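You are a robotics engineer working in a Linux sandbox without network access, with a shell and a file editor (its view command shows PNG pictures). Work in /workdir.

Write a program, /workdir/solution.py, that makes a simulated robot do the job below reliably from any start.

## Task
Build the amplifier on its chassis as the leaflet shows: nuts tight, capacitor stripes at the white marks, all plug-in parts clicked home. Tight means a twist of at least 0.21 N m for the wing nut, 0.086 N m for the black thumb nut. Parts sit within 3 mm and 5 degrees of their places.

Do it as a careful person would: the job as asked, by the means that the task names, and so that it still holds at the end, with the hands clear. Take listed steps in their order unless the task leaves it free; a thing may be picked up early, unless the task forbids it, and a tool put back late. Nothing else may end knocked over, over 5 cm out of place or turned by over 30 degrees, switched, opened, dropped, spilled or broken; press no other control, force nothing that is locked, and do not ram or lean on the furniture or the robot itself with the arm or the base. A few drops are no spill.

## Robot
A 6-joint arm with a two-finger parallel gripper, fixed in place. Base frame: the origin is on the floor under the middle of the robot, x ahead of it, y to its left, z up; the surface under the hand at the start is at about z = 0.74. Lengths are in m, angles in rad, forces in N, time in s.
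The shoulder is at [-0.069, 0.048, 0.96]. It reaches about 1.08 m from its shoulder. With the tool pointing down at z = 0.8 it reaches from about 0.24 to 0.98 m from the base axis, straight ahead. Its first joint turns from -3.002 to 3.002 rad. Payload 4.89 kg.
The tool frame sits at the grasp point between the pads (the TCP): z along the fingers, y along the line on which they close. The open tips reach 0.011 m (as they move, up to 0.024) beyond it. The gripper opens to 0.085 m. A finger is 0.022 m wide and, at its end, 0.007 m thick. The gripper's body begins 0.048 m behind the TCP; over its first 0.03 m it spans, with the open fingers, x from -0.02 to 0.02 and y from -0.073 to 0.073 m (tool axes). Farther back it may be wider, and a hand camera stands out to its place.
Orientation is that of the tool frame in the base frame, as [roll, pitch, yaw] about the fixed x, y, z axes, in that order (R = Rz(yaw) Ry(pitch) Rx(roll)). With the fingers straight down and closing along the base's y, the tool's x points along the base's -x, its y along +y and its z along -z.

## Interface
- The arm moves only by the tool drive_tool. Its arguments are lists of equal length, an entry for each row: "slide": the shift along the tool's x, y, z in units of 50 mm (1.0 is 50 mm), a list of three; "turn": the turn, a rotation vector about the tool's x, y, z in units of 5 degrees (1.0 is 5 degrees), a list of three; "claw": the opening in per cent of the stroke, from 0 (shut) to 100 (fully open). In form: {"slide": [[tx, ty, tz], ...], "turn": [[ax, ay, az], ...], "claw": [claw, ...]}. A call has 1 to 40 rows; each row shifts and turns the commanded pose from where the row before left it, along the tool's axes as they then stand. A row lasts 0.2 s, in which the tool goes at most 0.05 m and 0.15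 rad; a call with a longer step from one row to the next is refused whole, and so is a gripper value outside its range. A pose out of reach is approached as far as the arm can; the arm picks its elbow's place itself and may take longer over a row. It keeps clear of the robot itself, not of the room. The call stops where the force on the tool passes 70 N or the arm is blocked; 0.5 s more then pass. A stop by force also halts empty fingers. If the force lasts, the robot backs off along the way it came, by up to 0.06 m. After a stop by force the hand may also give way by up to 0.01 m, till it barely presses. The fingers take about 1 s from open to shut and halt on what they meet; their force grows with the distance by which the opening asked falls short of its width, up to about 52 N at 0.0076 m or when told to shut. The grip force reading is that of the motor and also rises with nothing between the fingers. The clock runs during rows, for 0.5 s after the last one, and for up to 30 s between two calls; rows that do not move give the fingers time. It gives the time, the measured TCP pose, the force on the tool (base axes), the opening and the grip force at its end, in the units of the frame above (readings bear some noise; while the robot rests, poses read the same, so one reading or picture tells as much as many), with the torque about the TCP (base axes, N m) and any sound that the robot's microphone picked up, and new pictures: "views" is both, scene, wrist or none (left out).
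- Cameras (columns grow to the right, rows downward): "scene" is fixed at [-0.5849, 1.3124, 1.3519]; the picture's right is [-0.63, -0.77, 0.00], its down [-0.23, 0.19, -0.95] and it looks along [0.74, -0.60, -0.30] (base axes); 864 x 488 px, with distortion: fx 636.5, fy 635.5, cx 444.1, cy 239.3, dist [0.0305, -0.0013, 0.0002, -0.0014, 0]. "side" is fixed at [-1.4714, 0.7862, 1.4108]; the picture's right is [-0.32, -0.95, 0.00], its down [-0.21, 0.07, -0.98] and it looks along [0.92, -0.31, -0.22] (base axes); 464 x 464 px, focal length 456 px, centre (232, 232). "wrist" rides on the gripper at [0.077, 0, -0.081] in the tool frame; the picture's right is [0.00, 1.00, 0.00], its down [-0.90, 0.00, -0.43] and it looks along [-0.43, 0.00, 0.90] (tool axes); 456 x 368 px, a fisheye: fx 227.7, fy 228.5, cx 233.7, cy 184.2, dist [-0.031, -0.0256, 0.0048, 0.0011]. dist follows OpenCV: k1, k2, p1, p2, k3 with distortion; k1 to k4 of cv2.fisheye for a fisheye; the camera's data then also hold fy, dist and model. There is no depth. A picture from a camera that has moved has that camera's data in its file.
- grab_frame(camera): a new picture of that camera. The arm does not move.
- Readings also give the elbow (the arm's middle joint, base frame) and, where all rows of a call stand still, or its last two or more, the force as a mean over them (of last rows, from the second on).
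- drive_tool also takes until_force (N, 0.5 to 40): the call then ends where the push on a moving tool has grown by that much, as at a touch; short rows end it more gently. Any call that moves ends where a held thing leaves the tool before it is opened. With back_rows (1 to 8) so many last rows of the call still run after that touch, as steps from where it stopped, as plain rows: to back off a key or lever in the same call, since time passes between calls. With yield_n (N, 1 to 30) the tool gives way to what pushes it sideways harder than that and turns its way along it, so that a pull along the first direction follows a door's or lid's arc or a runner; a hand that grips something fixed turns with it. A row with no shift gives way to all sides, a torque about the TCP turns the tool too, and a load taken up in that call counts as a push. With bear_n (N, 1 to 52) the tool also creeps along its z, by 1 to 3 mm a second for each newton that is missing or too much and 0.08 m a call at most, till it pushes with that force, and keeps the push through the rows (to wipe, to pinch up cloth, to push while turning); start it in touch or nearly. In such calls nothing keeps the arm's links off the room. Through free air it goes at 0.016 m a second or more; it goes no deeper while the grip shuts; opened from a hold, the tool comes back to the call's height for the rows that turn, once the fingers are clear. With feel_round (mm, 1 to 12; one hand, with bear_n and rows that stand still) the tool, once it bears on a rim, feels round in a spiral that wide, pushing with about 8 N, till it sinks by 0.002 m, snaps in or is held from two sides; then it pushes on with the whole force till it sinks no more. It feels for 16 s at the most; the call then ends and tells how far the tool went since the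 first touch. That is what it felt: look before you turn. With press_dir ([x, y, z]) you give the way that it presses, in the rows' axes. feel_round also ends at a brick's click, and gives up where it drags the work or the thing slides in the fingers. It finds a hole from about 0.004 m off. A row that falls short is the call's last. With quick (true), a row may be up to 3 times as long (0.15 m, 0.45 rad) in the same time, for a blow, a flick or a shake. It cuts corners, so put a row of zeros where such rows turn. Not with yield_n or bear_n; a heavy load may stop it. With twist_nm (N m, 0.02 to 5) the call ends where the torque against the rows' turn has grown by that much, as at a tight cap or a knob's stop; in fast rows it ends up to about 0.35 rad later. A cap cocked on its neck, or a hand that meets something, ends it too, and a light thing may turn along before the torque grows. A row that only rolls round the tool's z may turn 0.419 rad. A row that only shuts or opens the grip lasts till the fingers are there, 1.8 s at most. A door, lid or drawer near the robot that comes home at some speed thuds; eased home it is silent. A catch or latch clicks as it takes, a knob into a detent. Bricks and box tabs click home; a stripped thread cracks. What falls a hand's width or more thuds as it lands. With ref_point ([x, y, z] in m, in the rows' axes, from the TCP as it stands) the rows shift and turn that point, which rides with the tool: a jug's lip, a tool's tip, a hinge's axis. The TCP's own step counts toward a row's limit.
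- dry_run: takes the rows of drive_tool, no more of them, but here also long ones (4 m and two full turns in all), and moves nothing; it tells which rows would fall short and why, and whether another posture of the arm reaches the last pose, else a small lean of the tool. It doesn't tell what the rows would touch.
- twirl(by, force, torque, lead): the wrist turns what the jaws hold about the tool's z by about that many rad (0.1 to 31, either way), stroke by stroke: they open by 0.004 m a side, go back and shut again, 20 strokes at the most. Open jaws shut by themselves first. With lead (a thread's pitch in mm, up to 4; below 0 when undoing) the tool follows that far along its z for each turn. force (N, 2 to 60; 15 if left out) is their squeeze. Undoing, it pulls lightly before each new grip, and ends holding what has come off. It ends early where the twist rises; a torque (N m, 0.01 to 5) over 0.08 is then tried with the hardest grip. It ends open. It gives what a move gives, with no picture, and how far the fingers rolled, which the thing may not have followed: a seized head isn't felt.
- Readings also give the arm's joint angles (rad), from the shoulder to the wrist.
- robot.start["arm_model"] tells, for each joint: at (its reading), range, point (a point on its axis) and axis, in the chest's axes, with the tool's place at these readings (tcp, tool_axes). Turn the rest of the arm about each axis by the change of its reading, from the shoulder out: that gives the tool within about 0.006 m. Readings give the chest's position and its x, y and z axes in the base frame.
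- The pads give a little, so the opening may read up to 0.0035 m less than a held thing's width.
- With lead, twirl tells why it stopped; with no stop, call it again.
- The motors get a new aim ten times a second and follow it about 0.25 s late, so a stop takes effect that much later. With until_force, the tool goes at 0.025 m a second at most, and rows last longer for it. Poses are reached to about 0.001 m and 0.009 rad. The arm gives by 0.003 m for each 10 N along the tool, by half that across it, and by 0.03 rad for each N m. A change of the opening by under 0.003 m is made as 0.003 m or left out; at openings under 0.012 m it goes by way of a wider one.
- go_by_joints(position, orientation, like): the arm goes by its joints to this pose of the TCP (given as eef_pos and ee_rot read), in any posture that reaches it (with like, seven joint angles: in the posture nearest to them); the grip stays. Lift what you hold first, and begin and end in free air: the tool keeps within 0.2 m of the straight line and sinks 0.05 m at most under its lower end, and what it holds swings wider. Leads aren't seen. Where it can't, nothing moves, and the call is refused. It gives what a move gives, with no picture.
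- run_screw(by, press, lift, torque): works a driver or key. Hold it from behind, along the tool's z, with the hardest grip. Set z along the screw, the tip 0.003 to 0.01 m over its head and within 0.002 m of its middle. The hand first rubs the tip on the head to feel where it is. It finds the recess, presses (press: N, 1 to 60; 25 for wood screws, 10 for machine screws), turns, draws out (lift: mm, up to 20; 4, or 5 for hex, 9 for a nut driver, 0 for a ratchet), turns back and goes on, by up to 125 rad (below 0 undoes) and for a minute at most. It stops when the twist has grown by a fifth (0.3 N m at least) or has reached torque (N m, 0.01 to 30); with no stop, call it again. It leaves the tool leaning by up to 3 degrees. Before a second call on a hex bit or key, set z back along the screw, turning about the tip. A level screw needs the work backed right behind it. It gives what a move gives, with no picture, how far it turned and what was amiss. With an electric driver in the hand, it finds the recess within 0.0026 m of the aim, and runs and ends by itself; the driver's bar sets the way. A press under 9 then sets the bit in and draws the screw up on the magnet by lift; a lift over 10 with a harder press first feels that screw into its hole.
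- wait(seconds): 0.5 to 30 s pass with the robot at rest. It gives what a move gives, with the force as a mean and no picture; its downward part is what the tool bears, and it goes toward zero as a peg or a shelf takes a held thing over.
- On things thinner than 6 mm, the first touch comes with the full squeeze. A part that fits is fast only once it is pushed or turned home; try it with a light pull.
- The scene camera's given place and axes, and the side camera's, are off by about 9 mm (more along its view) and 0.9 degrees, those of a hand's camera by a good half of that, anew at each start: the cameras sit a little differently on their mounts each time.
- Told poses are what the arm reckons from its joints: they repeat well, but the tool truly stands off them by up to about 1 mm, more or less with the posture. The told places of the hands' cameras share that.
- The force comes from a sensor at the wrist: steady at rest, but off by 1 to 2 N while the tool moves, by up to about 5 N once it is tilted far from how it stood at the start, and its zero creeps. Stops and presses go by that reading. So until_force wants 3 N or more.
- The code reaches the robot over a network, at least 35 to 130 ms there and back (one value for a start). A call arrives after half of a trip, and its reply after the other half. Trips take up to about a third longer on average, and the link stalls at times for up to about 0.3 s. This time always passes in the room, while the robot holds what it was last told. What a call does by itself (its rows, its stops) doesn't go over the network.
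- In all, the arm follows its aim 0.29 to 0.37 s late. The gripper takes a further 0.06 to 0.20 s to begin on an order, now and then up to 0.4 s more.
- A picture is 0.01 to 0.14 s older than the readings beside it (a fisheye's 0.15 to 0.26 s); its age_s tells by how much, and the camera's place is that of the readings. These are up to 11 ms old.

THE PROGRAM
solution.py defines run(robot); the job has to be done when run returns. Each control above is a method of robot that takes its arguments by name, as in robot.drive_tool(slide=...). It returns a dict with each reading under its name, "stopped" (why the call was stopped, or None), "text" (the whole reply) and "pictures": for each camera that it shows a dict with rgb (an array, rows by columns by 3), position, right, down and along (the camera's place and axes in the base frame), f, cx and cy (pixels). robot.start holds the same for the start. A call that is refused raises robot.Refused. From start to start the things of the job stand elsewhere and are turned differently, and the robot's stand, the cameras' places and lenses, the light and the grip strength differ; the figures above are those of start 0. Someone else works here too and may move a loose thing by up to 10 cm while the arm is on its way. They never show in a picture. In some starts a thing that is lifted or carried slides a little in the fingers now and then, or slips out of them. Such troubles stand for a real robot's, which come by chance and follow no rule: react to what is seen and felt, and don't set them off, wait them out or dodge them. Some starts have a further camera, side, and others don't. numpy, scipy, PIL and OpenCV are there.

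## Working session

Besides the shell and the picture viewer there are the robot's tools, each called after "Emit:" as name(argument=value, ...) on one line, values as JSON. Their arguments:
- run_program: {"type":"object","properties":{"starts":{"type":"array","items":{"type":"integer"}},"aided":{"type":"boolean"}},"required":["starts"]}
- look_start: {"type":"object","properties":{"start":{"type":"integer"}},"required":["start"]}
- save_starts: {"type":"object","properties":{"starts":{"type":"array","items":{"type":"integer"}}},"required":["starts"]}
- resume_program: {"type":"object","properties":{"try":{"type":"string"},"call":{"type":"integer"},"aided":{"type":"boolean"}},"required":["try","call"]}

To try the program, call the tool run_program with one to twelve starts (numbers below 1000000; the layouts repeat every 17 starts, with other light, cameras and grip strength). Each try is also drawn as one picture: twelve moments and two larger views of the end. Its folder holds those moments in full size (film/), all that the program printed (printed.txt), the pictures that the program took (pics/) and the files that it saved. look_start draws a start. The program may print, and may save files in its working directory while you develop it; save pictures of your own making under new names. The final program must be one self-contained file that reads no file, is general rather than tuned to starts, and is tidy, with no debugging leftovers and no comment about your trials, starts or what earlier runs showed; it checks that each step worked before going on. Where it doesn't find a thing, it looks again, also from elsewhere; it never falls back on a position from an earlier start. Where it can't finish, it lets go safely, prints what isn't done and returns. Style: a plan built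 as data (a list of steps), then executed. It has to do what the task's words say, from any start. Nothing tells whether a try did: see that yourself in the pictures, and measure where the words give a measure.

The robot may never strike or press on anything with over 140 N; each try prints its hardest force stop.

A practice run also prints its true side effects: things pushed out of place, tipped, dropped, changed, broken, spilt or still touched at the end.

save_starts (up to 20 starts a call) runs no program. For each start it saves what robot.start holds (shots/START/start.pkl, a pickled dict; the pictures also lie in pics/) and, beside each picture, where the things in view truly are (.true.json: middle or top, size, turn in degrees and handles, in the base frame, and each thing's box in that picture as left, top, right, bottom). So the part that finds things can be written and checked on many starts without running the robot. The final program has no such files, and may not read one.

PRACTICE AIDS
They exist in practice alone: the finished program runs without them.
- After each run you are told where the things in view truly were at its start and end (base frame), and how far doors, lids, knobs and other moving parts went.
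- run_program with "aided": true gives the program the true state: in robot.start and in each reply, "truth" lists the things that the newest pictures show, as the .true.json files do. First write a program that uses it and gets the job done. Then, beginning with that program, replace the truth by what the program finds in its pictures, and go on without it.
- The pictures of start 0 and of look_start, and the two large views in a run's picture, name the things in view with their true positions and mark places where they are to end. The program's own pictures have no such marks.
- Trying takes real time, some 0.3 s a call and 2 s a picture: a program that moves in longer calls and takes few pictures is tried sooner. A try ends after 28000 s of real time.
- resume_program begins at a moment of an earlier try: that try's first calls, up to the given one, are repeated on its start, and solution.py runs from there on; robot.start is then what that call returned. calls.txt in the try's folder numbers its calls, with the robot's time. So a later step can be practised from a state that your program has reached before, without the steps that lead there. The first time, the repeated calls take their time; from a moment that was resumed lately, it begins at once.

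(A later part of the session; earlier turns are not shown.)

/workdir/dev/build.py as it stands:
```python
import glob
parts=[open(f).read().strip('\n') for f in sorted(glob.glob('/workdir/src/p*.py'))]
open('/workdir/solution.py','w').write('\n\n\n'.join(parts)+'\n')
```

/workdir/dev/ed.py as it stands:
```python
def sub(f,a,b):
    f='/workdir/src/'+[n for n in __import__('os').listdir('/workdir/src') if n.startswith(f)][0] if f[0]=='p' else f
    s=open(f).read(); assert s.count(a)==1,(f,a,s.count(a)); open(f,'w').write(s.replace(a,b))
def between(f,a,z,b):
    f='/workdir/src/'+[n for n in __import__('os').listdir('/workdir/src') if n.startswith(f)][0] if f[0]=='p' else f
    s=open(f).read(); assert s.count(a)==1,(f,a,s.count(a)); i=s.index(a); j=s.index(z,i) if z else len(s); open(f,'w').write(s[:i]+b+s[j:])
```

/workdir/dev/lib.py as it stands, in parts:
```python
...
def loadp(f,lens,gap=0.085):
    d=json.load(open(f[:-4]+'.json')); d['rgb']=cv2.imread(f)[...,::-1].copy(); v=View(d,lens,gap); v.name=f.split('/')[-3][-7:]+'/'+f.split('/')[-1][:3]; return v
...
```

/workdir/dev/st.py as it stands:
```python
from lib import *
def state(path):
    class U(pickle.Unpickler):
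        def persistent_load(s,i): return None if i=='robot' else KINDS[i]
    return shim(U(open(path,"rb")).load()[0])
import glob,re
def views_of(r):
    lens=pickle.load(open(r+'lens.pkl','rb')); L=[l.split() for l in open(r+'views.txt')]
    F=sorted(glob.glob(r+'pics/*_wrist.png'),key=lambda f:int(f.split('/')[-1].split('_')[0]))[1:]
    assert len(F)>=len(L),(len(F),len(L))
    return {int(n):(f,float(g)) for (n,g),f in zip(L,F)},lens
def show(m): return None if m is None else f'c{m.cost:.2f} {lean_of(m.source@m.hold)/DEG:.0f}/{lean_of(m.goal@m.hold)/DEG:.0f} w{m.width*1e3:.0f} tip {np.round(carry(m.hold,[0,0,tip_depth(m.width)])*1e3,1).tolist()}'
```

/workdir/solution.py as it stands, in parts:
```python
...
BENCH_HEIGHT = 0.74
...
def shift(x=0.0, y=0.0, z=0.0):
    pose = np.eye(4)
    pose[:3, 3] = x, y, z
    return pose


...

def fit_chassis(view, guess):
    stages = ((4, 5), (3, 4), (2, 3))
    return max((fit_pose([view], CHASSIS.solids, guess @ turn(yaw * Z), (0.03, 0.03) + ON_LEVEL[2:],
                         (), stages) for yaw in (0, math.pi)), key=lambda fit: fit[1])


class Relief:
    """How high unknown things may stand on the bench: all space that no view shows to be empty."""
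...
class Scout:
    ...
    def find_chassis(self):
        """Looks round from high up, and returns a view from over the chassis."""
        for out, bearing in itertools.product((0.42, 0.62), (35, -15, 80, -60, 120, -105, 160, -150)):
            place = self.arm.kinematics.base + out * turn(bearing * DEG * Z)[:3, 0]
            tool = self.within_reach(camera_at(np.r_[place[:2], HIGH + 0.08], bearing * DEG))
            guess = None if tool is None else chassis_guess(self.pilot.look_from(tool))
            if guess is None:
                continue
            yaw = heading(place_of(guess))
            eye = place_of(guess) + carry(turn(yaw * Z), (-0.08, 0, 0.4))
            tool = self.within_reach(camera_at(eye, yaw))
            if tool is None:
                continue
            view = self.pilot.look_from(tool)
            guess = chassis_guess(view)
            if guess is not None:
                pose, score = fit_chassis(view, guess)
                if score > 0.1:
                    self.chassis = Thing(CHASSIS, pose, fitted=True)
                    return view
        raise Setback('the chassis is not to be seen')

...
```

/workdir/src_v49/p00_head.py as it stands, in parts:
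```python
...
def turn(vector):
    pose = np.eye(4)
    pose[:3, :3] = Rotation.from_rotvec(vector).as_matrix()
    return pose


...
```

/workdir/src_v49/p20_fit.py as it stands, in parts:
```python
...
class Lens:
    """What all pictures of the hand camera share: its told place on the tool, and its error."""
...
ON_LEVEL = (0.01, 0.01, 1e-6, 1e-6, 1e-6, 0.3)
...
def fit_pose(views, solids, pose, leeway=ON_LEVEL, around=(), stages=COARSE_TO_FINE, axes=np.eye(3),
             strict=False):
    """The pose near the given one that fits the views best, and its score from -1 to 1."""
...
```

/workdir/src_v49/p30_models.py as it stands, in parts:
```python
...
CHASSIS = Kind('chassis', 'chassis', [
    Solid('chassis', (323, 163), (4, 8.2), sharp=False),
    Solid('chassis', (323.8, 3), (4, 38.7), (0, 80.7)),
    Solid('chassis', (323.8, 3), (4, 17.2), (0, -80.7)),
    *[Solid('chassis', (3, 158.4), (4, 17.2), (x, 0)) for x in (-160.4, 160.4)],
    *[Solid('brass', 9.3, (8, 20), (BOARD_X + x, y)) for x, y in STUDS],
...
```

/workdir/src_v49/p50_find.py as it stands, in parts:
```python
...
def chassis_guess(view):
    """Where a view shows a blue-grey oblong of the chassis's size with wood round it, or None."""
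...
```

```bash
cd /workdir/dev; cat > t_115b.py <<'E'
from st import *
from multiprocessing import Pool
def fits(view,guess,lee,stages):
    return [fit_pose([view], CHASSIS.solids, guess @ turn(yaw * Z), lee, (), stages) for yaw in (0, math.pi)]
def one(r):
    F=sorted(glob.glob(r+'/pics/*_wrist.png'),key=lambda f:int(f.split('/')[-1].split('_')[0]))[1:6]
    prev=None
    for f in F:
        v=loadp(f,Lens()); g=chassis_guess(v)
        if g is not None and prev is not None:
            a=fits(v,g,(0.03,0.03)+ON_LEVEL[2:],((4,5),(3,4),(2,3)))
            b=fits(v,g,(0.03,0.03,0.02)+ON_LEVEL[3:],((4,5),(3,4),(2,3)))
            c=fits(v,g,(0.03,0.03,0.02,0.02,0.02,0.3),((4,5),(3,4),(2,3)))
            k=int(b[1][1]>b[0][1])
            return f"{r.split('/')[-1]} {v.name[-3:]} old {a[k][1]:.2f}/{a[1-k][1]:.2f} z {b[k][1]:.2f}/{b[1-k][1]:.2f} dz {1e3*(b[k][0][2,3]-.74):.1f}  zt {c[k][1]:.2f}/{c[1-k][1]:.2f} dz {1e3*(c[k][0][2,3]-.74):.1f}"
        prev=g
    return r+' none'
R={}
for r in sorted(glob.glob('/workdir/runs/0[345]*_start*')):
    if len(glob.glob(r+'/pics/*_wrist.png'))>8 and os.path.exists(r+'/pics/000_wrist.png'): R[r.split('start')[-1]]=r
with Pool(2) as p:
    for l in p.imap(one,list(R.values())): print(l,flush=True)
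E
OMP_NUM_THREADS=1 timeout 550 python t_115b.py
```

```text
037_start17 006 old 0.89/-0.05 z 0.90/-0.04 dz 1.4  zt 0.91/0.13 dz 1.2
036_start18 006 old 0.82/-0.01 z 0.87/0.02 dz -3.5  zt 0.87/0.10 dz -3.5
034_start19 006 old 0.88/-0.02 z 0.89/0.07 dz 0.4  zt 0.89/0.15 dz 0.1
034_start20 006 old 0.88/0.02 z 0.90/-0.01 dz -2.8  zt 0.90/0.12 dz -3.1
034_start21 006 old 0.37/0.01 z 0.87/-0.01 dz -11.1  zt 0.88/0.13 dz -10.8
034_start22 006 old 0.87/-0.01 z 0.87/0.04 dz -0.7  zt 0.87/0.14 dz -0.8
036_start23 006 old 0.16/-0.00 z 0.91/0.03 dz -13.2  zt 0.91/0.12 dz -13.0
034_start24 006 old 0.84/0.01 z 0.85/0.02 dz -2.1  zt 0.85/0.14 dz -2.1
036_start25 006 old 0.60/-0.04 z 0.87/-0.02 dz -8.2  zt 0.86/0.11 dz -8.3
034_start26 006 old 0.89/-0.00 z 0.90/0.02 dz -1.4  zt 0.90/0.11 dz -1.6
036_start27 006 old 0.83/-0.07 z 0.84/-0.05 dz 1.2  zt 0.84/0.11 dz 1.0
035_start28 006 old 0.84/0.03 z 0.88/0.03 dz -3.6  zt 0.88/0.14 dz -3.6
036_start29 006 old 0.36/0.02 z 0.90/0.06 dz -11.3  zt 0.90/0.13 dz -11.1
036_start30 006 old 0.89/0.04 z 0.92/0.04 dz -3.1  zt 0.92/0.17 dz -3.2
036_start31 006 old 0.89/0.04 z 0.90/0.04 dz -2.0  zt 0.90/0.12 dz -2.0
035_start32 006 old 0.88/0.00 z 0.89/0.01 dz -1.8  zt 0.89/0.15 dz -1.9
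035_start33 006 old 0.83/0.01 z 0.87/0.03 dz 3.0  zt 0.87/0.12 dz 2.9
038_start3 006 old 0.44/-0.01 z 0.89/0.00 dz -10.2  zt 0.89/0.14 dz -10.4
041_start34 006 old 0.55/-0.17 z 0.86/0.01 dz 7.1  zt 0.87/0.13 dz 6.8
041_start35 006 old 0.12/-0.03 z 0.90/-0.02 dz -13.3  zt 0.90/0.13 dz -13.4
041_start36 006 old 0.89/-0.01 z 0.89/0.05 dz -1.0  zt 0.90/0.15 dz -1.3
041_start37 006 old 0.72/-0.10 z 0.90/0.05 dz 6.1  zt 0.90/0.16 dz 6.1
041_start38 006 old 0.54/-0.00 z 0.91/-0.03 dz -9.8  zt 0.91/0.15 dz -9.7
041_start39 006 old 0.91/0.02 z 0.93/0.00 dz -1.9  zt 0.93/0.15 dz -2.1
041_start40 006 old 0.86/0.02 z 0.89/0.03 dz -2.9  zt 0.89/0.12 dz -3.0
041_start41 006 old 0.84/-0.07 z 0.90/0.02 dz 2.8  zt 0.90/0.15 dz 2.5
041_start42 006 old 0.80/-0.02 z 0.80/0.00 dz 0.0  zt 0.81/0.11 dz -0.0
041_start43 006 old 0.89/0.00 z 0.89/0.01 dz -0.8  zt 0.89/0.13 dz -0.7
041_start44 006 old 0.58/0.05 z 0.88/0.06 dz -8.2  zt 0.89/0.13 dz -8.1
041_start45 006 old 0.63/0.01 z 0.88/0.03 dz -7.6  zt 0.88/0.14 dz -7.5
042_start46 006 old 0.77/-0.10 z 0.84/0.00 dz 3.8  zt 0.84/0.10 dz 3.7
042_start47 006 old 0.44/-0.21 z 0.93/-0.00 dz 9.8  zt 0.93/0.13 dz 9.8
042_start48 006 old 0.72/-0.01 z 0.91/0.02 dz -7.0  zt 0.92/0.15 dz -7.1
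042_start49 006 old 0.90/-0.03 z 0.92/0.05 dz 2.2  zt 0.92/0.13 dz 2.2
042_start50 006 old 0.91/-0.00 z 0.91/0.02 dz 0.0  zt 0.91/0.15 dz -0.0
042_start51 006 old 0.57/-0.23 z 0.86/0.02 dz 6.9  zt 0.86/0.13 dz 6.8
042_start52 006 old 0.24/-0.01 z 0.89/-0.03 dz -12.1  zt 0.89/0.12 dz -12.0
042_start53 006 old 0.63/-0.01 z 0.86/0.01 dz -7.4  zt 0.86/0.12 dz -7.6
042_start54 006 old 0.67/0.02 z 0.88/-0.01 dz -7.3  zt 0.89/0.14 dz -7.5
042_start55 006 old 0.84/0.04 z 0.87/0.02 dz -2.7  zt 0.87/0.13 dz -2.7
042_start56 006 old 0.90/-0.00 z 0.90/0.04 dz -1.3  zt 0.91/0.15 dz -1.6
042_start57 006 old 0.44/-0.14 z 0.86/0.05 dz 8.6  zt 0.86/0.14 dz 8.6
043_start58 006 old 0.91/0.01 z 0.91/0.05 dz 0.7  zt 0.91/0.13 dz 0.7
043_start59 006 old 0.82/0.02 z 0.83/0.02 dz -1.2  zt 0.83/0.10 dz -1.4
044_start60 006 old 0.85/0.00 z 0.89/0.01 dz -3.7  zt 0.89/0.13 dz -3.7
044_start61 006 old 0.83/0.05 z 0.89/0.03 dz -4.0  zt 0.89/0.15 dz -4.1
045_start62 006 old 0.75/0.02 z 0.90/-0.00 dz -6.5  zt 0.90/0.15 dz -6.5
045_start63 006 old 0.90/-0.00 z 0.90/0.01 dz 0.2  zt 0.90/0.14 dz 0.0
045_start64 006 old 0.83/-0.05 z 0.83/0.01 dz 0.4  zt 0.84/0.10 dz 0.5
045_start65 006 old 0.70/0.01 z 0.82/0.01 dz -5.6  zt 0.83/0.11 dz -5.6
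045_start66 006 old 0.83/-0.04 z 0.90/0.01 dz 3.9  zt 0.90/0.10 dz 3.7
045_start67 008 old 0.91/-0.02 z 0.91/-0.02 dz 0.3  zt 0.91/0.15 dz 0.0
045_start68 006 old 0.85/-0.07 z 0.92/0.03 dz 3.8  zt 0.92/0.14 dz 3.7
045_start69 006 old 0.89/0.01 z 0.92/0.02 dz -2.8  zt 0.92/0.16 dz -2.9
045_start70 006 old 0.86/0.04 z 0.91/0.04 dz -4.0  zt 0.91/0.15 dz -3.9
045_start71 006 old 0.82/-0.06 z 0.82/-0.00 dz 0.5  zt 0.82/0.11 dz 0.5
045_start72 006 old 0.81/-0.06 z 0.82/-0.01 dz 1.2  zt 0.83/0.09 dz 1.1
045_start73 006 old 0.80/0.04 z 0.92/0.00 dz -5.8  zt 0.92/0.14 dz -6.0
046_start75 006 old 0.64/-0.02 z 0.91/0.03 dz -8.2  zt 0.91/0.13 dz -8.3
046_start76 006 old 0.84/-0.07 z 0.88/-0.02 dz 3.1  zt 0.88/0.10 dz 2.9
046_start77 006 old 0.87/0.04 z 0.90/0.04 dz -3.3  zt 0.90/0.13 dz -3.3
048_start78 006 old 0.82/0.05 z 0.90/0.04 dz -4.8  zt 0.90/0.16 dz -4.9
048_start79 006 old 0.76/0.01 z 0.89/-0.04 dz -6.2  zt 0.89/0.13 dz -6.1
048_start81 006 old 0.90/-0.01 z 0.90/-0.01 dz -0.2  zt 0.90/0.13 dz -0.2
048_start82 006 old 0.86/0.02 z 0.88/-0.01 dz -2.3  zt 0.88/0.16 dz -2.3
048_start83 006 old 0.88/0.00 z 0.89/0.02 dz -1.4  zt 0.89/0.12 dz -1.3
048_start84 006 old 0.88/0.01 z 0.88/-0.01 dz -0.7  zt 0.88/0.13 dz -1.0
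048_start85 006 old 0.73/-0.10 z 0.83/-0.03 dz 3.4  zt 0.83/0.10 dz 3.2
048_start86 006 old 0.76/0.01 z 0.92/-0.03 dz -6.6  zt 0.92/0.15 dz -6.7
048_start87 006 old 0.87/-0.05 z 0.87/0.03 dz 0.6  zt 0.87/0.13 dz 0.4
048_start89 006 old 0.86/-0.00 z 0.89/-0.04 dz -2.9  zt 0.90/0.14 dz -3.0
048_start93 006 old 0.27/-0.02 z 0.86/-0.04 dz -11.5  zt 0.86/0.11 dz -11.4
052_start100 006 old 0.85/0.03 z 0.91/0.02 dz -4.1  zt 0.91/0.14 dz -4.2
050_start101 006 old 0.84/-0.02 z 0.84/0.01 dz 1.0  zt 0.85/0.11 dz 0.9
050_start102 006 old 0.76/-0.01 z 0.84/0.00 dz -5.2  zt 0.84/0.11 dz -5.4
050_start103 006 old 0.86/-0.07 z 0.88/-0.01 dz 1.9  zt 0.88/0.14 dz 1.5
050_start104 006 old 0.83/-0.03 z 0.90/0.02 dz 3.3  zt 0.90/0.14 dz 3.1
050_start105 006 old 0.89/0.02 z 0.91/0.07 dz -2.1  zt 0.91/0.15 dz -2.1
050_start94 006 old 0.89/-0.04 z 0.90/0.01 dz 0.7  zt 0.90/0.14 dz 0.5
050_start95 006 old 0.81/0.04 z 0.85/0.02 dz -3.9  zt 0.85/0.13 dz -4.0
050_start96 006 old 0.55/0.02 z 0.90/-0.05 dz -9.0  zt 0.91/0.14 dz -9.2
052_start97 006 old 0.72/0.03 z 0.87/-0.01 dz -6.2  zt 0.87/0.14 dz -6.3
050_start98 006 old 0.80/-0.06 z 0.89/0.04 dz 3.8  zt 0.89/0.14 dz 3.7
050_start99 006 old 0.85/0.04 z 0.88/0.03 dz -3.3  zt 0.89/0.15 dz -3.4
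052_start1 006 old 0.71/0.01 z 0.89/0.02 dz -6.9  zt 0.89/0.14 dz -7.2
052_start2 006 old 0.65/-0.07 z 0.70/-0.00 dz 2.0  zt 0.69/0.06 dz 1.9
058_start106 006 old 0.69/-0.13 z 0.90/0.03 dz 6.1  zt 0.90/0.16 dz 6.1
058_start107 006 old 0.84/0.04 z 0.90/0.06 dz -4.6  zt 0.90/0.15 dz -4.7
058_start108 006 old 0.77/-0.12 z 0.88/0.01 dz 4.7  zt 0.88/0.11 dz 4.7
058_start109 006 old 0.41/0.01 z 0.88/0.01 dz -10.4  zt 0.89/0.13 dz -10.6
058_start110 006 old 0.71/-0.08 z 0.87/0.03 dz 5.8  zt 0.87/0.08 dz 5.7
058_start111 006 old 0.54/-0.01 z 0.84/0.01 dz -8.4  zt 0.85/0.13 dz -8.3
058_start112 006 old 0.88/-0.00 z 0.87/0.01 dz -0.5  zt 0.88/0.14 dz -0.5
058_start113 006 old 0.85/0.02 z 0.91/0.02 dz -3.9  zt 0.92/0.11 dz -3.5
058_start114 006 old 0.45/0.01 z 0.89/0.02 dz -9.9  zt 0.90/0.12 dz -9.7
058_start115 006 old 0.01/-0.01 z 0.90/0.01 dz -14.8  zt 0.90/0.14 dz -14.9
058_start116 006 old 0.70/-0.14 z 0.92/0.01 dz 6.5  zt 0.93/0.17 dz 6.4
058_start117 006 old 0.91/0.04 z 0.91/0.05 dz -0.3  zt 0.91/0.17 dz -0.4
```

```bash
cd /workdir/dev; cat > e_115.py <<'E'
from ed import *
sub('p50','''def fit_chassis(view, guess):
    stages = ((4, 5), (3, 4), (2, 3))
    return max((fit_pose([view], CHASSIS.solids, guess @ turn(yaw * Z), (0.03, 0.03) + ON_LEVEL[2:],
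                         (), stages) for yaw in (0, math.pi)), key=lambda fit: fit[1])
''','''def fit_chassis(view, guess):
    """Its pose on the bench, and the score. The fit leaves the height free: the lens is not yet gauged."""
    leeway, stages = (0.03, 0.03, 0.02) + ON_LEVEL[3:], ((4, 5), (3, 4), (2, 3))
    pose, score = max((fit_pose([view], CHASSIS.solids, guess @ turn(yaw * Z), leeway, (), stages)
                       for yaw in (0, math.pi)), key=lambda fit: fit[1])
    return shift(0, 0, BENCH_HEIGHT - pose[2, 3]) @ pose, score
''')
sub('p75','if score > 0.1:\n                    self.chassis','if score > 0.3:\n                    self.chassis')
E
python e_115.py; cd ..; python dev/build.py; grep -n "def fit_chassis" -A8 solution.py; ls runs/058_start106; ls runs/058_start106/film
```

```text
1193:def fit_chassis(view, guess):
1194-    """Its pose on the bench, and the score. The fit leaves the height free: the lens is not yet gauged."""
1195-    leeway, stages = (0.03, 0.03, 0.02) + ON_LEVEL[3:], ((4, 5), (3, 4), (2, 3))
1196-    pose, score = max((fit_pose([view], CHASSIS.solids, guess @ turn(yaw * Z), leeway, (), stages)
1197-                       for yaw in (0, math.pi)), key=lambda fit: fit[1])
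1198-    return shift(0, 0, BENCH_HEIGHT - pose[2, 3]) @ pose, score
1199-
1200-
1201-class Relief:
calls.txt
film
film.png
pics
printed.txt
solution.py
00_0s.png
01_61s.png
02_136s.png
03_246s.png
04_390s.png
05_597s.png
06_864s.png
07_1063s.png
08_1319s.png
09_1708s.png
10_2113s.png
11_2508s.png
```

```bash
cd /workdir; cat src/p90*.py
```

```text
# ---------------------------------------------------------------- fitting parts

PITCH = 0.8 * MM
# Pushes (N): by the pads' friction, with the open tips on a part's ledge, and with the shut tips.
PUSH_IN_GRIP, PUSH_ON_LEDGE, PUSH_WITH_TIPS = 31, 46, 50


@dataclass
class Wrench:
    """How the fingers turn a nut: their gap on it, shut on it and clear of it, the height of their
    tips over its base, and the twist to reach (N m), which is well over what counts as tight."""
    width: float
    squeeze: float
    opening: float
    height: float
    twist: float


WRENCHES = {WING_NUT: Wrench(0.0035, 0.0, 0.039, 0.0105, 0.32),
            THUMB_NUT: Wrench(0.0156, 0.006, 0.0205, 0.013, 0.12)}


@dataclass
class Step:
    """A part goes to a seat in the frame of a base. Heights over the seat (mm): at entry, it would
    meet a rim if it were off; at rest, it comes to bear if it is not."""
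    name: str
    method: str
    kind: Kind
    base: Kind
    seat: np.ndarray
    entry: float
    rest: float = 0.0
    lean: float = 0.02


class Builder:
    """Carries out steps. Each method ends with the part fitted, or raises a Setback."""

    def __init__(self, robot, plan):
        counts = {step.kind: sum(other.kind is step.kind for other in plan) for step in plan}
        self.pilot = Pilot(robot)
        self.scout = Scout(self.pilot, counts)
        self.handler = Handler(self.pilot, self.scout)
        self.arm, self.world, self.planner = self.pilot.arm, self.pilot.world, self.pilot.planner

    def do(self, step):
        base = self.world.fitted(step.base)
        self.scout.record_assembly()
        self.handler.fetch(step.kind, above(base.pose @ step.seat, step.rest * MM), step.lean)
        part, seat = self.pilot.held, inverse(base.pose) @ above(self.handler.move.goal, -step.rest * MM)
        getattr(self, step.method)(step, base, seat)
        if step.kind is not WING_NUT:
            part.pose = base.pose @ seat
        part.fitted = True

    def line_up(self, step, base, seat):
        """Holds the part over its seat and measures both in one picture. Returns the seat's pose."""
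        self.pilot.travel(above(base.pose @ seat @ self.pilot.hold, max(step.entry + 5, 20) * MM))
        self.arm.follow([], rest=1)
        view = self.arm.look()
        held = (step.kind.solids, self.handler.measure_hold(view))
        pose, fit = fit_pose([view], base.kind.solids, base.pose,
                             around=[held, *self.world.scene(base.middle, [base], 0.2)])
        if fit < 0:
            raise Setback(f'the {base.kind.name} is not where it was')
        self.world.move_assembly(base, pose)
        self.arm.go_exactly(above(base.pose @ seat @ self.pilot.hold, (step.entry + 2) * MM))
        return base.pose @ seat

    def height_over(self, goal):
        """How high the held part is over its goal, in millimetres."""
        return (self.handler.held_pose[2, 3] - goal[2, 3]) / MM

    def bring_in(self, step, base, seat):
        """Lowers the held part over its bolt or pins, till it rests."""
        goal, highest = self.line_up(step, base, seat), step.rest + min(3.0, 0.55 * (step.entry - step.rest))
        self.handler.sink((step.entry - step.rest + 6) * MM, 4, 0.002)
        if highest < self.height_over(goal) < step.entry + 1.5:
            self.handler.feel_round(8)
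        if not step.rest - 3 < self.height_over(goal) < highest:
            raise Setback(f'the {step.kind.name} stopped {self.height_over(goal):.1f} mm over its seat')
        return goal

    def lay(self, step, base, seat):
        self.bring_in(step, base, seat)
        self.handler.let_go()

    def plug(self, step, base, seat):
        """Pushes a part in. Only one that has passed its socket's rim gets more than a grip's push."""
        goal, handler = self.line_up(step, base, seat), self.handler

        def on_rim():
            return not handler.snapped and self.height_over(goal) > step.entry - 2.5

        handler.sink((step.entry + 3) * MM, PUSH_IN_GRIP, 0.002)
        if on_rim():
            handler.feel_round(PUSH_IN_GRIP)
        handler.ease()
        if on_rim() or not handler.snapped and self.height_over(goal) < -1:
            raise Setback(f'the {step.kind.name} stopped {self.height_over(goal):.1f} mm over its seat')
        if step.kind is CONTROL and not handler.snapped:
            handler.sink(0.003, PUSH_ON_LEDGE, 0.002)
            if not handler.snapped:
                raise Setback('the control board does not click home')
        part = handler.let_go()
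        if not handler.snapped:
            handler.press(part, np.r_[goal[:2, 3], step.kind.highest(goal)], PUSH_WITH_TIPS, 0.002)

    def clip_in(self, step, base, seat):
        """A fuse has hardly any play between its end stops. So it comes down off its middle, which
        gets one end into its clip, slides up to that end's stop, and is then pressed home."""
        handler = self.handler
        self.line_up(step, base, shift(0.0012) @ seat)
        handler.sink((step.entry + 3) * MM, 20, 0.002)
        if not handler.snapped:
            handler.shove(-base.pose[:3, 0], 0.0032, 14)
        fuse, seated = handler.let_go(), base.pose @ seat
        if not handler.snapped:
            handler.press(fuse, np.r_[FUSE.middle_at(seated)[:2], FUSE.highest(seated)], 22, 0.001)

    def screw_on(self, step, base, seat):
        goal = self.bring_in(step, base, seat)
        nut = self.handler.let_go()
        nut.pose[2, 3] = goal[2, 3]
        wrench, thread = WRENCHES[nut.kind], step.rest * MM / PITCH * math.tau
        turned, tight = self.tighten(nut, wrench, thread)
        self.arm.grip(wrench.opening)
        self.handler.withdraw()
        if not tight or turned < 0.7 * thread:
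            trouble = Setback if turned < 1 else Impasse
            raise trouble(f'the {nut.kind.name} is not home and tight after {turned / math.tau:.1f} turns')

    def stroke(self, nut, wrench):
        """The tool's pose on the seated nut, and the widest span of rolls, half a turn at most."""
        tips = place_of(nut.pose) + (wrench.height + tip_depth(wrench.width) - tip_depth(wrench.opening)) * Z
        tool, rolls, room = self.planner.rolls_over(tips, wrench.opening, nut)
        spans = [(rolls[first], rolls[last]) for first, last in itertools.combinations(range(len(rolls)), 2)
                 if rolls[last] - rolls[first] < math.pi + 0.01 and room[first:last + 1].min() > 0]
        if not spans:
            raise Setback(f'there is no room to turn the {nut.kind.name}')
        return tool, *max(spans, key=lambda span: span[1] - span[0] - 0.01 * abs(span[0] + span[1]))

    def tighten(self, nut, wrench, thread):
        """Turns a nut down a thread (rad) by strokes. Returns how far it went and whether it is tight.

        A quick stroke ends where the twist rises. That takes the load off, so the twist is then
        built up again in small steps, till it lasts, or has often peaked far over its mark.
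        """
        arm, (tool, first, last) = self.arm, self.stroke(nut, wrench)

        def roll_of(pose):
            return heading((inverse(tool) @ pose)[:3, 0])

        def on_nut():
            return above(tool, max(0, thread - turned) * PITCH / math.tau) @ turn(roll * Z)

        def rolled(angle):
            return [arm.aim @ turn(angle * part * Z) for part in (0.5, 1)]

        roll = first + (roll_of(nut.pose) - first) % math.pi * (nut.kind is WING_NUT)
        turned, wary, peaks = 0.0, 0, 0
        self.pilot.travel(above(on_nut(), 0.03), wrench.opening)
        if not self.pilot.go_warily(on_nut()):
            return turned, False
        slack = arm.steady_twist()
        arm.grip(wrench.squeeze)
        for _ in range(250):
            if abs(arm.gap - wrench.width) > 0.003 or turned > 1.6 * thread:
                break
            if wary:
                arm.follow(rolled(min(last - roll, 0.08))[1:], rest=1, loaded=True)
            else:
                arm.follow(rolled(last - roll), pace=0.12, rest=1, loaded=True, twist_nm=wrench.twist)
            turned, roll = turned + roll_of(arm.pose) - roll, roll_of(arm.pose)
            nut.pose = nut.pose @ turn((roll_of(nut.pose) - roll) * Z)
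            snug = 'torque' in (arm.stopped or '') or arm.twist - slack > 0.55 * wrench.twist
            if wary and arm.twist - slack > 1.5 * wrench.twist:
                peaks += 1
                if peaks > 5 or arm.steady_twist() - slack > wrench.twist:
                    return turned, True
            wary = 4 if snug else max(0, wary - 1)
            if roll > last - 0.03:
                arm.grip(wrench.opening)
                back, roll = first - roll, first
                if not arm.follow([*rolled(back), on_nut()], pace=0.12):
                    break
                arm.grip(wrench.squeeze)
        return turned, False

    def attempt(self, action, *arguments, times=6):
        """Repeats an action that meets with setbacks, and returns whether it came off."""
        for _ in range(times):
            try:
                action(*arguments)
                return True
            except Setback as setback:
                print(f'Setback: {setback}.')
            except Impasse as impasse:
                print(f'Giving up: {impasse}.')
                return False
            for _ in range(3):
                try:
                    self.handler.recover()
                    break
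                except Setback as setback:
                    print(f'Setback while clearing up: {setback}.')
            else:
                return False
        return False

    def leave(self):
        """Lets go of what may still be held, as low as can be, and takes the hand clear."""
        if self.pilot.held:
            self.pilot.go_warily(above(self.arm.aim, self.world.level - self.arm.aim[2, 3]))
            self.arm.grip(self.handler.move.opening)
        self.arm.follow([above(self.arm.aim, max(0, HIGH - 0.06 - self.arm.aim[2, 3]))], pace=0.02, rest=2)


# ---------------------------------------------------------------- the job, as the leaflet shows it

def at(x, y, z, stance=UPRIGHT):
    return shift(x * MM, y * MM, z * MM) @ stance


PLAN = [
    Step('rubber pad on the bolt', 'lay', PAD, CHASSIS, at(BOLT_X, 0, 8), entry=45, rest=2),
    Step('ring transformer on the pad', 'lay', RING, CHASSIS, at(BOLT_X, 0, 12), entry=41),
    Step('clamp disc on the transformer', 'lay', DISC, CHASSIS, at(BOLT_X, 0, 42), entry=11, rest=2),
    Step('wing nut', 'screw_on', WING_NUT, CHASSIS, at(BOLT_X, 0, 46), entry=7.3, rest=5),
    Step('main board on the studs', 'lay', BOARD, CHASSIS, at(BOARD_X, 0, 20), entry=9, lean=LEAN_LIMIT),
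    Step('back thumb nut', 'screw_on', THUMB_NUT, CHASSIS, at(BOARD_X - 96, 61, 22), entry=7.3, rest=5),
    Step('front thumb nut', 'screw_on', THUMB_NUT, CHASSIS, at(BOARD_X + 96, -61, 22), entry=7.3, rest=5),
    Step('back fuse', 'clip_in', FUSE, BOARD, at(-50, -19, 12.2, X_UP), entry=4.5, rest=2.6),
    Step('front fuse', 'clip_in', FUSE, BOARD, at(-50, -41, 12.2, X_UP), entry=4.5, rest=2.6),
    Step('relay', 'plug', RELAY, BOARD, at(-66, 28, 2), entry=6),
    Step('fuse cover', 'plug', COVER, BOARD, at(-66, -30, 2.5), entry=10),
    Step('back capacitor', 'plug', CAPACITOR, BOARD, at(-15, 40, 2.5), entry=8.5),
    Step('front capacitor', 'plug', CAPACITOR, BOARD, at(-15, -40, 2.5), entry=8.5),
    Step('left amplifier card', 'plug', CARD, BOARD, at(30, 30, 2.5), entry=8.5, lean=LEAN_LIMIT),
    Step('right amplifier card', 'plug', CARD, BOARD, at(68, 30, 2.5), entry=8.5, lean=LEAN_LIMIT),
    Step('control board', 'plug', CONTROL, BOARD, at(46, -34, 2.5), entry=5),
    Step('left grey knob', 'plug', GREY_KNOB, CONTROL, at(POTS[0], 0, 21.3), entry=10),
    Step('middle grey knob', 'plug', GREY_KNOB, CONTROL, at(POTS[1], 0, 21.3), entry=10),
    Step('orange knob', 'plug', ORANGE_KNOB, CONTROL, at(POTS[2], 0, 21.3), entry=10),
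]


def run(robot):
    builder, left = Builder(robot, PLAN), list(PLAN)
    if builder.attempt(builder.scout.take_stock, times=2):
        while left and builder.attempt(builder.do, left[0]):
            print(f'Done: {left.pop(0).name}.')
    builder.leave()
    print('Not done: ' + ', '.join(step.name for step in left) + '.' if left else 'The amplifier is built.')
```

View /workdir/runs/058_start116/film.png

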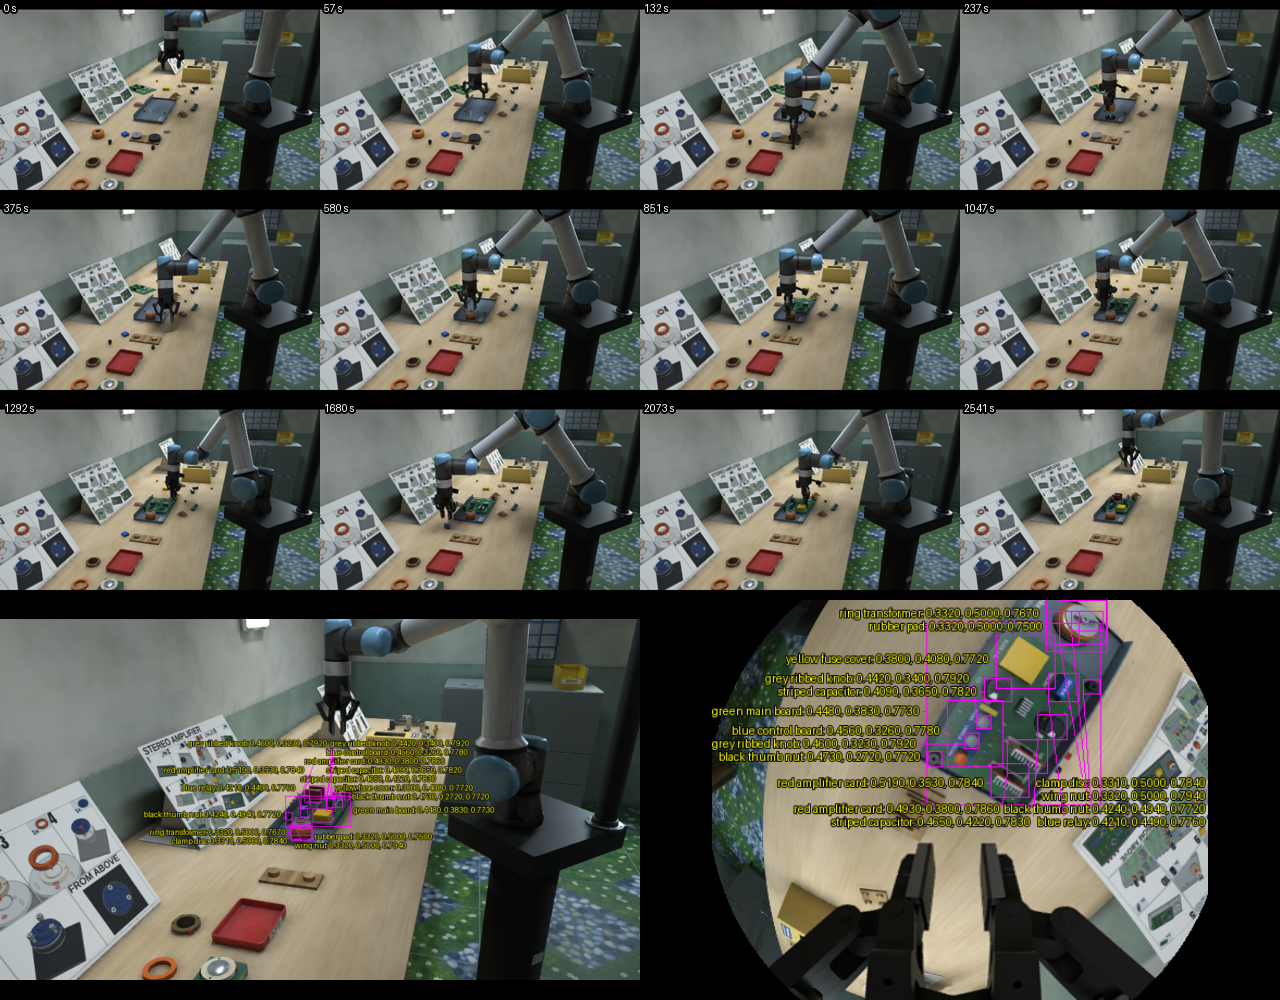

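```bash
cd /workdir; cat src/p80*.py
```

```text
# ---------------------------------------------------------------- handling parts

# The arm's stiffness (N/m) against what the hand presses on.
STIFFNESS = 3000
# How far a part is expected to sit from where it was gripped, and how far it may slide (tool axes).
IN_HAND = (0.0015, 0.0005, 0.0005, 0.004, 0.005, 0.01)
SLIDING = (0.005, 0.0005, 0.005, 0.02, 0.25, 0.02)


class Handler:
    """Takes parts up, lowers them by feel and lets them go."""

    def __init__(self, pilot, scout):
        self.pilot, self.scout = pilot, scout
        self.arm, self.world, self.planner = pilot.arm, pilot.world, pilot.planner
        self.move = None
        self.unloaded = 0.0

    @property
    def held_pose(self):
        return self.arm.pose @ inverse(self.pilot.hold)

    @property
    def push(self):
        return self.arm.force[2] - self.unloaded

    @property
    def snapped(self):
        return 'snap' in self.arm.heard

    def holds(self):
        width = self.move.width
        return max(0.0012, width - 0.004) < self.arm.gap < width + 0.002 and not self.arm.lost

    def choose(self, kind, goal, lean):
        """A part, its views, its first move to a goal, and how often it is put down on the way.

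        That is None for a move that merely gets it out of a fix. A fallen part is put down once
        and looked at anew, unless it is too flat to be picked up more often than need be.
        """
        order = (0, 1, 2) if self.scout.fall is None or kind in (BOARD, PAD, DISC) else (1, 2, 0)
        for thing, views in self.scout.find(kind):
            for stops in order:
                if move := self.planner.route(thing, goal, lean, stops):
                    return thing, views, move, stops
            if move := self.planner.way_out(thing):
                return thing, views, move, None
        raise Setback(f'no {kind.name} is to be seen with room to grip it')

    def fetch(self, kind, goal, lean):
        """Takes a part so that it can go to a goal, if need be after turning or moving it."""
        for _ in range(6):
            thing, views, move, stops = self.choose(kind, goal, lean)
            self.take(thing, move, views)
            if stops == 0:
                return
            self.set_down(move.goal)
            if stops is None:
                self.scout.lose_track(thing)
        raise Setback(f'the {kind.name} cannot be taken so that it fits')

    def take(self, thing, move, views):
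        thing.pose, self.move = move.source, move
        self.pilot.travel(above(thing.pose @ move.hold, HOVER), move.opening)
        last = self.arm.look()
        self.scout.refit(thing, views + [last])
        fit = Edges(last, thing.kind.solids, thing.pose, self.world.around(thing)).score()
        if fit < -0.4 or length(as_six(inverse(move.source) @ thing.pose)[3:]) > 20 * DEG:
            raise Setback(f'the {thing.kind.name} does not lie as it did')
        tool = thing.pose @ move.hold
        self.pilot.go([above(tool, HOVER)])
        try:
            self.pilot.hold = self.close_on(thing, tool)
        except Setback:
            self.world.snags.append(tool)
            self.scout.lose_track(thing)
            raise
        self.world.things.remove(thing)
        self.pilot.held, thing.handled = thing, True
        self.scout.fall, self.world.snags = None, []
        self.pilot.go([above(self.arm.aim, HOVER)], pace=0.02, rest=1)

    def close_on(self, thing, tool):
        """Goes down to a pose of the tool, grips and lifts a little. Returns the hold."""
        free = self.pilot.go_warily(above(tool, 0.004))
        unloaded = self.arm.force[2]
        if not (free and self.arm.follow([tool], pace=0.002, rest=2)):
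            raise Setback(f'the fingers met something over the {thing.kind.name}')
        # The pads centre and square the part; along them, it stays where it was.
        hold = self.move.hold @ nudge(as_six(inverse(tool) @ self.arm.pose) * (1, 0, 1, 0, 1, 0))
        self.arm.grip(self.move.width - thing.kind.squeeze)
        self.arm.follow([], rest=3, loaded=True)
        if self.holds():
            self.arm.follow([above(self.arm.aim, 0.005)], pace=0.002, rest=3, loaded=True)
        if self.holds():
            if unloaded - self.arm.force[2] < 8:
                return hold
            self.arm.follow([tool], pace=0.002, rest=1)
        self.arm.grip(self.move.opening)
        raise Setback(f'the {thing.kind.name} does not come up in the fingers')

    def measure_hold(self, view):
        """Corrects the hold by a view, and returns the part's pose."""
        part, axes = self.pilot.held, view.tool[:3, :3]
        if not self.holds():
            raise Setback(f'the {part.kind.name} has left the fingers')
        expected = view.tool @ inverse(self.pilot.hold)
        around = self.world.scene(place_of(expected), within=0.15)
        pose, fit = fit_pose([view], part.kind.solids, expected, IN_HAND, around, axes=axes)
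        slid, better = fit_pose([view], part.kind.solids, expected, SLIDING, around, WIDE_TO_FINE, axes)
        before, after = (view.pixels(carry(either, part.kind.corners)) for either in (pose, slid))
        if better > fit + 0.25 and lengths(after - before).max() > 2:
            self.pilot.hold = inverse(slid) @ view.tool
            raise Setback(f'the {part.kind.name} has slid in the fingers')
        self.pilot.hold = inverse(pose) @ view.tool
        return pose

    def sink(self, depth, limit, step):
        """Goes down in steps till a snap or a push over the limit, or for a depth through free air."""
        self.arm.follow([], rest=3)
        self.unloaded, self.arm.heard = self.arm.force[2], ''
        floor = self.arm.pose[2, 3] - depth
        for _ in range(int((depth + 2 * limit / STIFFNESS) / step) + 3):
            self.pilot.go([above(self.arm.aim, -step)], rest=3, loaded=True)
            if self.snapped or self.push > limit or self.arm.pose[2, 3] < floor:
                break

    def ease(self):
        """Takes all but a light touch off what the hand presses on."""
        for _ in range(3):
            if self.push > 5:
                eased = above(self.arm.aim, (self.push - 3) / STIFFNESS)
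                self.arm.follow([eased], pace=0.004, rest=3, loaded=True)

    def shove(self, way, reach, limit):
        """Slides the held part along a level way till it meets a stop, and takes that load off."""
        self.ease()
        start, unloaded, load = place_of(self.arm.pose), self.arm.force, 0.0
        for _ in range(int((reach + 1.5 * limit / STIFFNESS) / MM) + 1):
            self.pilot.go([shift(*way * MM) @ self.arm.aim], rest=3, loaded=True)
            load = (unloaded - self.arm.force) @ way
            if load > limit or (place_of(self.arm.pose) - start) @ way > reach:
                break
        self.pilot.go([shift(*-way * load / STIFFNESS) @ self.arm.aim], pace=0.002, rest=3, loaded=True)

    def feel_round(self, force):
        """Rubs the held part on the rim that it rests on, till it drops in."""
        self.ease()
        self.arm.follow([], rest=1, bear_n=force, feel_round=3, press_dir=(-self.arm.aim[2, :3]).tolist())
        self.arm.follow([], rest=3, loaded=True)

    def withdraw(self):
        self.pilot.go([above(self.arm.aim, 0.004)], pace=0.002)
        self.pilot.go([above(self.arm.aim, HOVER)], pace=0.02, rest=1)

    def let_go(self):
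        """Releases the held part where it is, and returns it."""
        self.ease()
        part = self.pilot.held
        part.pose, part.likeness, part.merit = self.held_pose, 2.0, None
        self.arm.grip(self.move.opening)
        self.pilot.held = None
        self.world.add(part)
        self.withdraw()
        return part

    def set_down(self, pose):
        tool = pose @ self.pilot.hold
        self.pilot.travel(above(tool, HOVER))
        if self.pilot.go_warily(above(tool, 0.005)):
            self.sink(0.008, 2, 0.001)
        else:
            self.unloaded = self.arm.force[2]
        self.let_go()

    def press(self, part, top, limit, step):
        """Presses with the shut finger tips on a part whose top is to come to a point, till it snaps."""
        tool, rolls, room = self.planner.rolls_over(top, 0, part)
        best = (np.minimum(room, 0.003) - 0.0002 * np.abs(rolls)).argmax()
        if room[best] < 0:
            raise Setback(f'there is no room to press the {part.kind.name}')
        proud = max(0, part.kind.highest(part.pose) - top[2]) + 0.003
        tool = above(tool @ turn(rolls[best] * Z), proud)
        self.pilot.travel(above(tool, 0.025), 0.0)
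        self.arm.grip(0)
        self.pilot.go_warily(tool)
        self.sink(proud + 0.002, limit, step)
        self.ease()
        self.withdraw()
        if not self.snapped:
            self.scout.lose_track(part)
            raise Setback(f'the {part.kind.name} does not click home')

    def recover(self):
        """Gets the hand clear after a setback, and puts back what it still holds."""
        empty = self.arm.lost or self.arm.gap < self.arm.claw / 100 * STROKE + 0.0015
        if self.pilot.held and empty:
            self.pilot.held, self.scout.fall = None, place_of(self.arm.pose)
        lifted = above(self.arm.aim, 0.06)
        free = self.arm.kinematics.joints(lifted) is None or self.pilot.go_warily(lifted, 14)
        if self.pilot.held and free:
            self.set_down(self.move.source)
        elif self.pilot.held:
            self.unloaded = self.arm.force[2]
            self.let_go()
```

```bash
cd /workdir; cat src/p40*.py; ls runs/058_start116/pics | tail -30; cat runs/058_start116/printed.txt
```

```text
# ---------------------------------------------------------------- the arm

STRAIGHT_DOWN = np.diag([-1.0, 1.0, -1.0, 1.0])
AIM_STEP = np.array([0.6 * MM] * 3 + [0.006] * 3)


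def pointing_down(point, yaw, lean=0.0):
    """The tool at a point, its camera behind it as seen along yaw, its tips leaning forward."""
    return shift(*point) @ turn(yaw * Z) @ STRAIGHT_DOWN @ turn(-lean * Y)


class Kinematics:
    """The six joints, elbow up, with the lengths of the robot's own arm model."""

    def __init__(self, start):
        model = start['arm_model']
        points, axes = np.array(model['point']), np.array(model['axis'])
        side = axes[1]
        flat = points - np.outer(points @ side, side)
        self.base = points[0] + start['chest position']
        self.upper, self.fore = length(flat[3] - flat[1]), length(flat[4] - flat[3])
        self.elbow_aside, self.aside = (points[[3, 5]] - points[0]) @ side
        self.wrist = (points[6] - points[5]) @ -axes[5]
        self.hand = (np.array(model['tcp']) - points[5]) @ axes[6]
        self.limits = np.array([r for r in model['range'] if r[0] < r[1]])

    def joints(self, pose, spare=0.03):
        """The joint angles for a pose of the tool, or None where it is out of reach."""
        along = pose[:3, 2]
        centre = place_of(pose) - self.hand * along - self.base
        if length(centre[:2]) < self.aside + 0.1:
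            return None
        first = heading(centre) - math.asin(self.aside / length(centre[:2]))
        out = np.array([math.cos(first), math.sin(first), 0])
        side = np.cross(Z, out)
        axis = unit(np.cross(along, side))
        root = centre - self.wrist * axis
        far, high = root @ out, root[2]
        cosine = (far ** 2 + high ** 2 - self.upper ** 2 - self.fore ** 2) / (2 * self.upper * self.fore)
        if abs(cosine) > (0.985 if spare > 0 else 0.9995):
            return None
        third = math.acos(cosine)
        second = math.atan2(far, high) - math.atan2(self.fore * math.sin(third),
                                                    self.upper + self.fore * cosine)
        angles = np.array([first, second, third, second + third + math.atan2(axis[2], axis @ out),
                           math.acos(np.clip(along @ side, -1, 1)),
                           math.atan2(along @ np.cross(pose[:3, 0], axis), -axis @ pose[:3, 0])])
        inside = (angles > self.limits[:, 0] + spare) & (angles < self.limits[:, 1] - spare)
        return angles if inside.all() else None

    def chain(self, angles):
        """The elbow, the forearm's end, both wrist joints, and the tool's pose."""
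        first, second, third, fourth, fifth, sixth = angles
        out = np.array([math.cos(first), math.sin(first), 0])
        side = np.cross(Z, out)
        elbow = (self.base + self.elbow_aside * side
                 + self.upper * (math.sin(second) * out + math.cos(second) * Z))
        end = elbow + self.fore * (math.sin(second + third) * out + math.cos(second + third) * Z)
        root = end + (self.aside - self.elbow_aside) * side
        pitch = fourth - second - third
        axis = math.cos(pitch) * out + math.sin(pitch) * Z
        centre = root + self.wrist * axis
        along = math.cos(fifth) * side + math.sin(fifth) * np.cross(side, axis)
        across = -math.cos(sixth) * axis - math.sin(sixth) * np.cross(along, axis)
        pose = shift(*(centre + self.hand * along))
        pose[:3, :3] = np.array([across, np.cross(along, across), along]).T
        return np.array([elbow, end, root, centre]), pose

    def raised(self, angles, height):
        """The posture after lifting the tool from the shoulder, if the height is above zero."""
        swing = max(0, height) / length((self.chain(angles)[0][2] - self.base)[:2])
        return angles - swing * np.array([0, 1, 0, 1, 0, 0])

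    @staticmethod
    def between(first, last, per_row=1):
        """Postures on the way from one to another, so many for each row that it takes."""
        rows = 1 + int(np.abs((last - first) / [0.045, 0.045, 0.08, 0.12, 0.12, 0.12]).max())
        return np.linspace(first, last, rows * per_row + 1)[1:]


class Arm:
    """Drives the tool through poses in the base frame and keeps the newest readings."""

    def __init__(self, robot):
        self.robot = robot
        self.kinematics = Kinematics(robot.start)
        self.lens = Lens()
        self.heard, self.lost = '', False
        self.note(robot.start)
        self.aim = self.pose
        self.claw = min(100.0, 100 * self.gap / STROKE)

    def note(self, reply):
        self.reply = reply
        self.pose = shift(*reply['eef_pos'])
        self.pose[:3, :3] = Rotation.from_euler('xyz', reply['ee_rot']).as_matrix()
        self.gap = reply['finger_gap']
        self.force = np.array(reply.get('mean force', reply['ft_force']))
        self.twist = float(np.array(reply['torque']) @ -self.pose[:3, 2])
        self.heard += reply.get('heard') or ''
        self.stopped = reply['stopped']
        self.lost = self.lost or 'left the tool' in (self.stopped or '')

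    def call(self, control, **arguments):
        try:
            self.note(control(**arguments))
        except self.robot.Refused as refusal:
            raise Setback(f'the robot refused a move: {refusal}') from refusal

    def follow(self, poses, pace=0.045, rest=0, loaded=False, **options):
        """Goes through the poses by at most pace per row, then rests for some rows.

        Returns whether it got through. The rows count from the commanded pose, which the tool
        follows only to a step; unless it is loaded, the readings correct what is known of it.
        """
        rows, last = [], self.aim
        for pose in poses:
            move = as_six(inverse(last) @ pose)
            count = 1 + int(max(length(move[:3]) / pace, length(move[3:]) / (3.1 * pace)))
            stations = [last @ nudge(move * k / count) for k in range(count + 1)]
            rows += [as_six(inverse(a) @ b) for a, b in zip(stations, stations[1:])]
            last = pose
        rows = np.array(rows + [np.zeros(6)] * rest)
        for first in range(0, len(rows), 40):
            some = rows[first:first + 40]
            self.call(self.robot.drive_tool, slide=(some[:, :3] / 0.05).tolist(),
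                      turn=(some[:, 3:] / (5 * DEG)).tolist(), claw=[self.claw] * len(some),
                      views='none', **options)
            if self.stopped:
                self.aim = self.pose
                return False
        self.aim = self.pose if 'bear_n' in options or 'yield_n' in options else last
        if rest and not loaded:
            self.aim = self.pose @ nudge(np.clip(as_six(inverse(self.pose) @ self.aim),
                                                 -AIM_STEP, AIM_STEP))
        return True

    def go_exactly(self, pose):
        """A short way through the air by the joints, which the rows' steps do not blur."""
        angles = Rotation.from_matrix(pose[:3, :3]).as_euler('xyz')
        self.call(self.robot.go_by_joints, position=place_of(pose).tolist(), orientation=angles.tolist(),
                  like=list(self.reply['joint angles']))
        self.aim = self.pose if self.stopped else pose

    def grip(self, gap):
        self.claw, self.lost = float(np.clip(100 * gap / STROKE, 0, 100)), False
        self.follow([], rest=1, loaded=True)

    def steady_twist(self):
        twists = []
        for _ in range(5):
            self.follow([], rest=1, loaded=True)
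            twists.append(self.twist)
        return float(np.mean(twists))

    def look(self):
        view = View(self.robot.grab_frame(camera='wrist')['pictures']['wrist'], self.lens, self.gap)
        self.lens.note(self.pose, view.told)
        return view
877_wrist.json
877_wrist.png
889_wrist.json
889_wrist.png
927_wrist.json
927_wrist.png
929_wrist.json
929_wrist.png
932_wrist.json
932_wrist.png
934_wrist.json
934_wrist.png
936_wrist.json
936_wrist.png
939_wrist.json
939_wrist.png
960_wrist.json
960_wrist.png
962_wrist.json
962_wrist.png
964_wrist.json
964_wrist.png
967_wrist.json
967_wrist.png
977_wrist.json
977_wrist.png
996_wrist.json
996_wrist.png
998_wrist.json
998_wrist.png
Done: rubber pad on the bolt.
Done: ring transformer on the pad.
Done: clamp disc on the transformer.
Done: wing nut.
Done: main board on the studs.
Done: back thumb nut.
Done: front thumb nut.
Done: back fuse.
Done: front fuse.
Done: relay.
Done: fuse cover.
Done: back capacitor.
Done: front capacitor.
Done: left amplifier card.
Done: right amplifier card.
Done: control board.
Done: left grey knob.
Done: middle grey knob.
Done: orange knob.
The amplifier is built.
```

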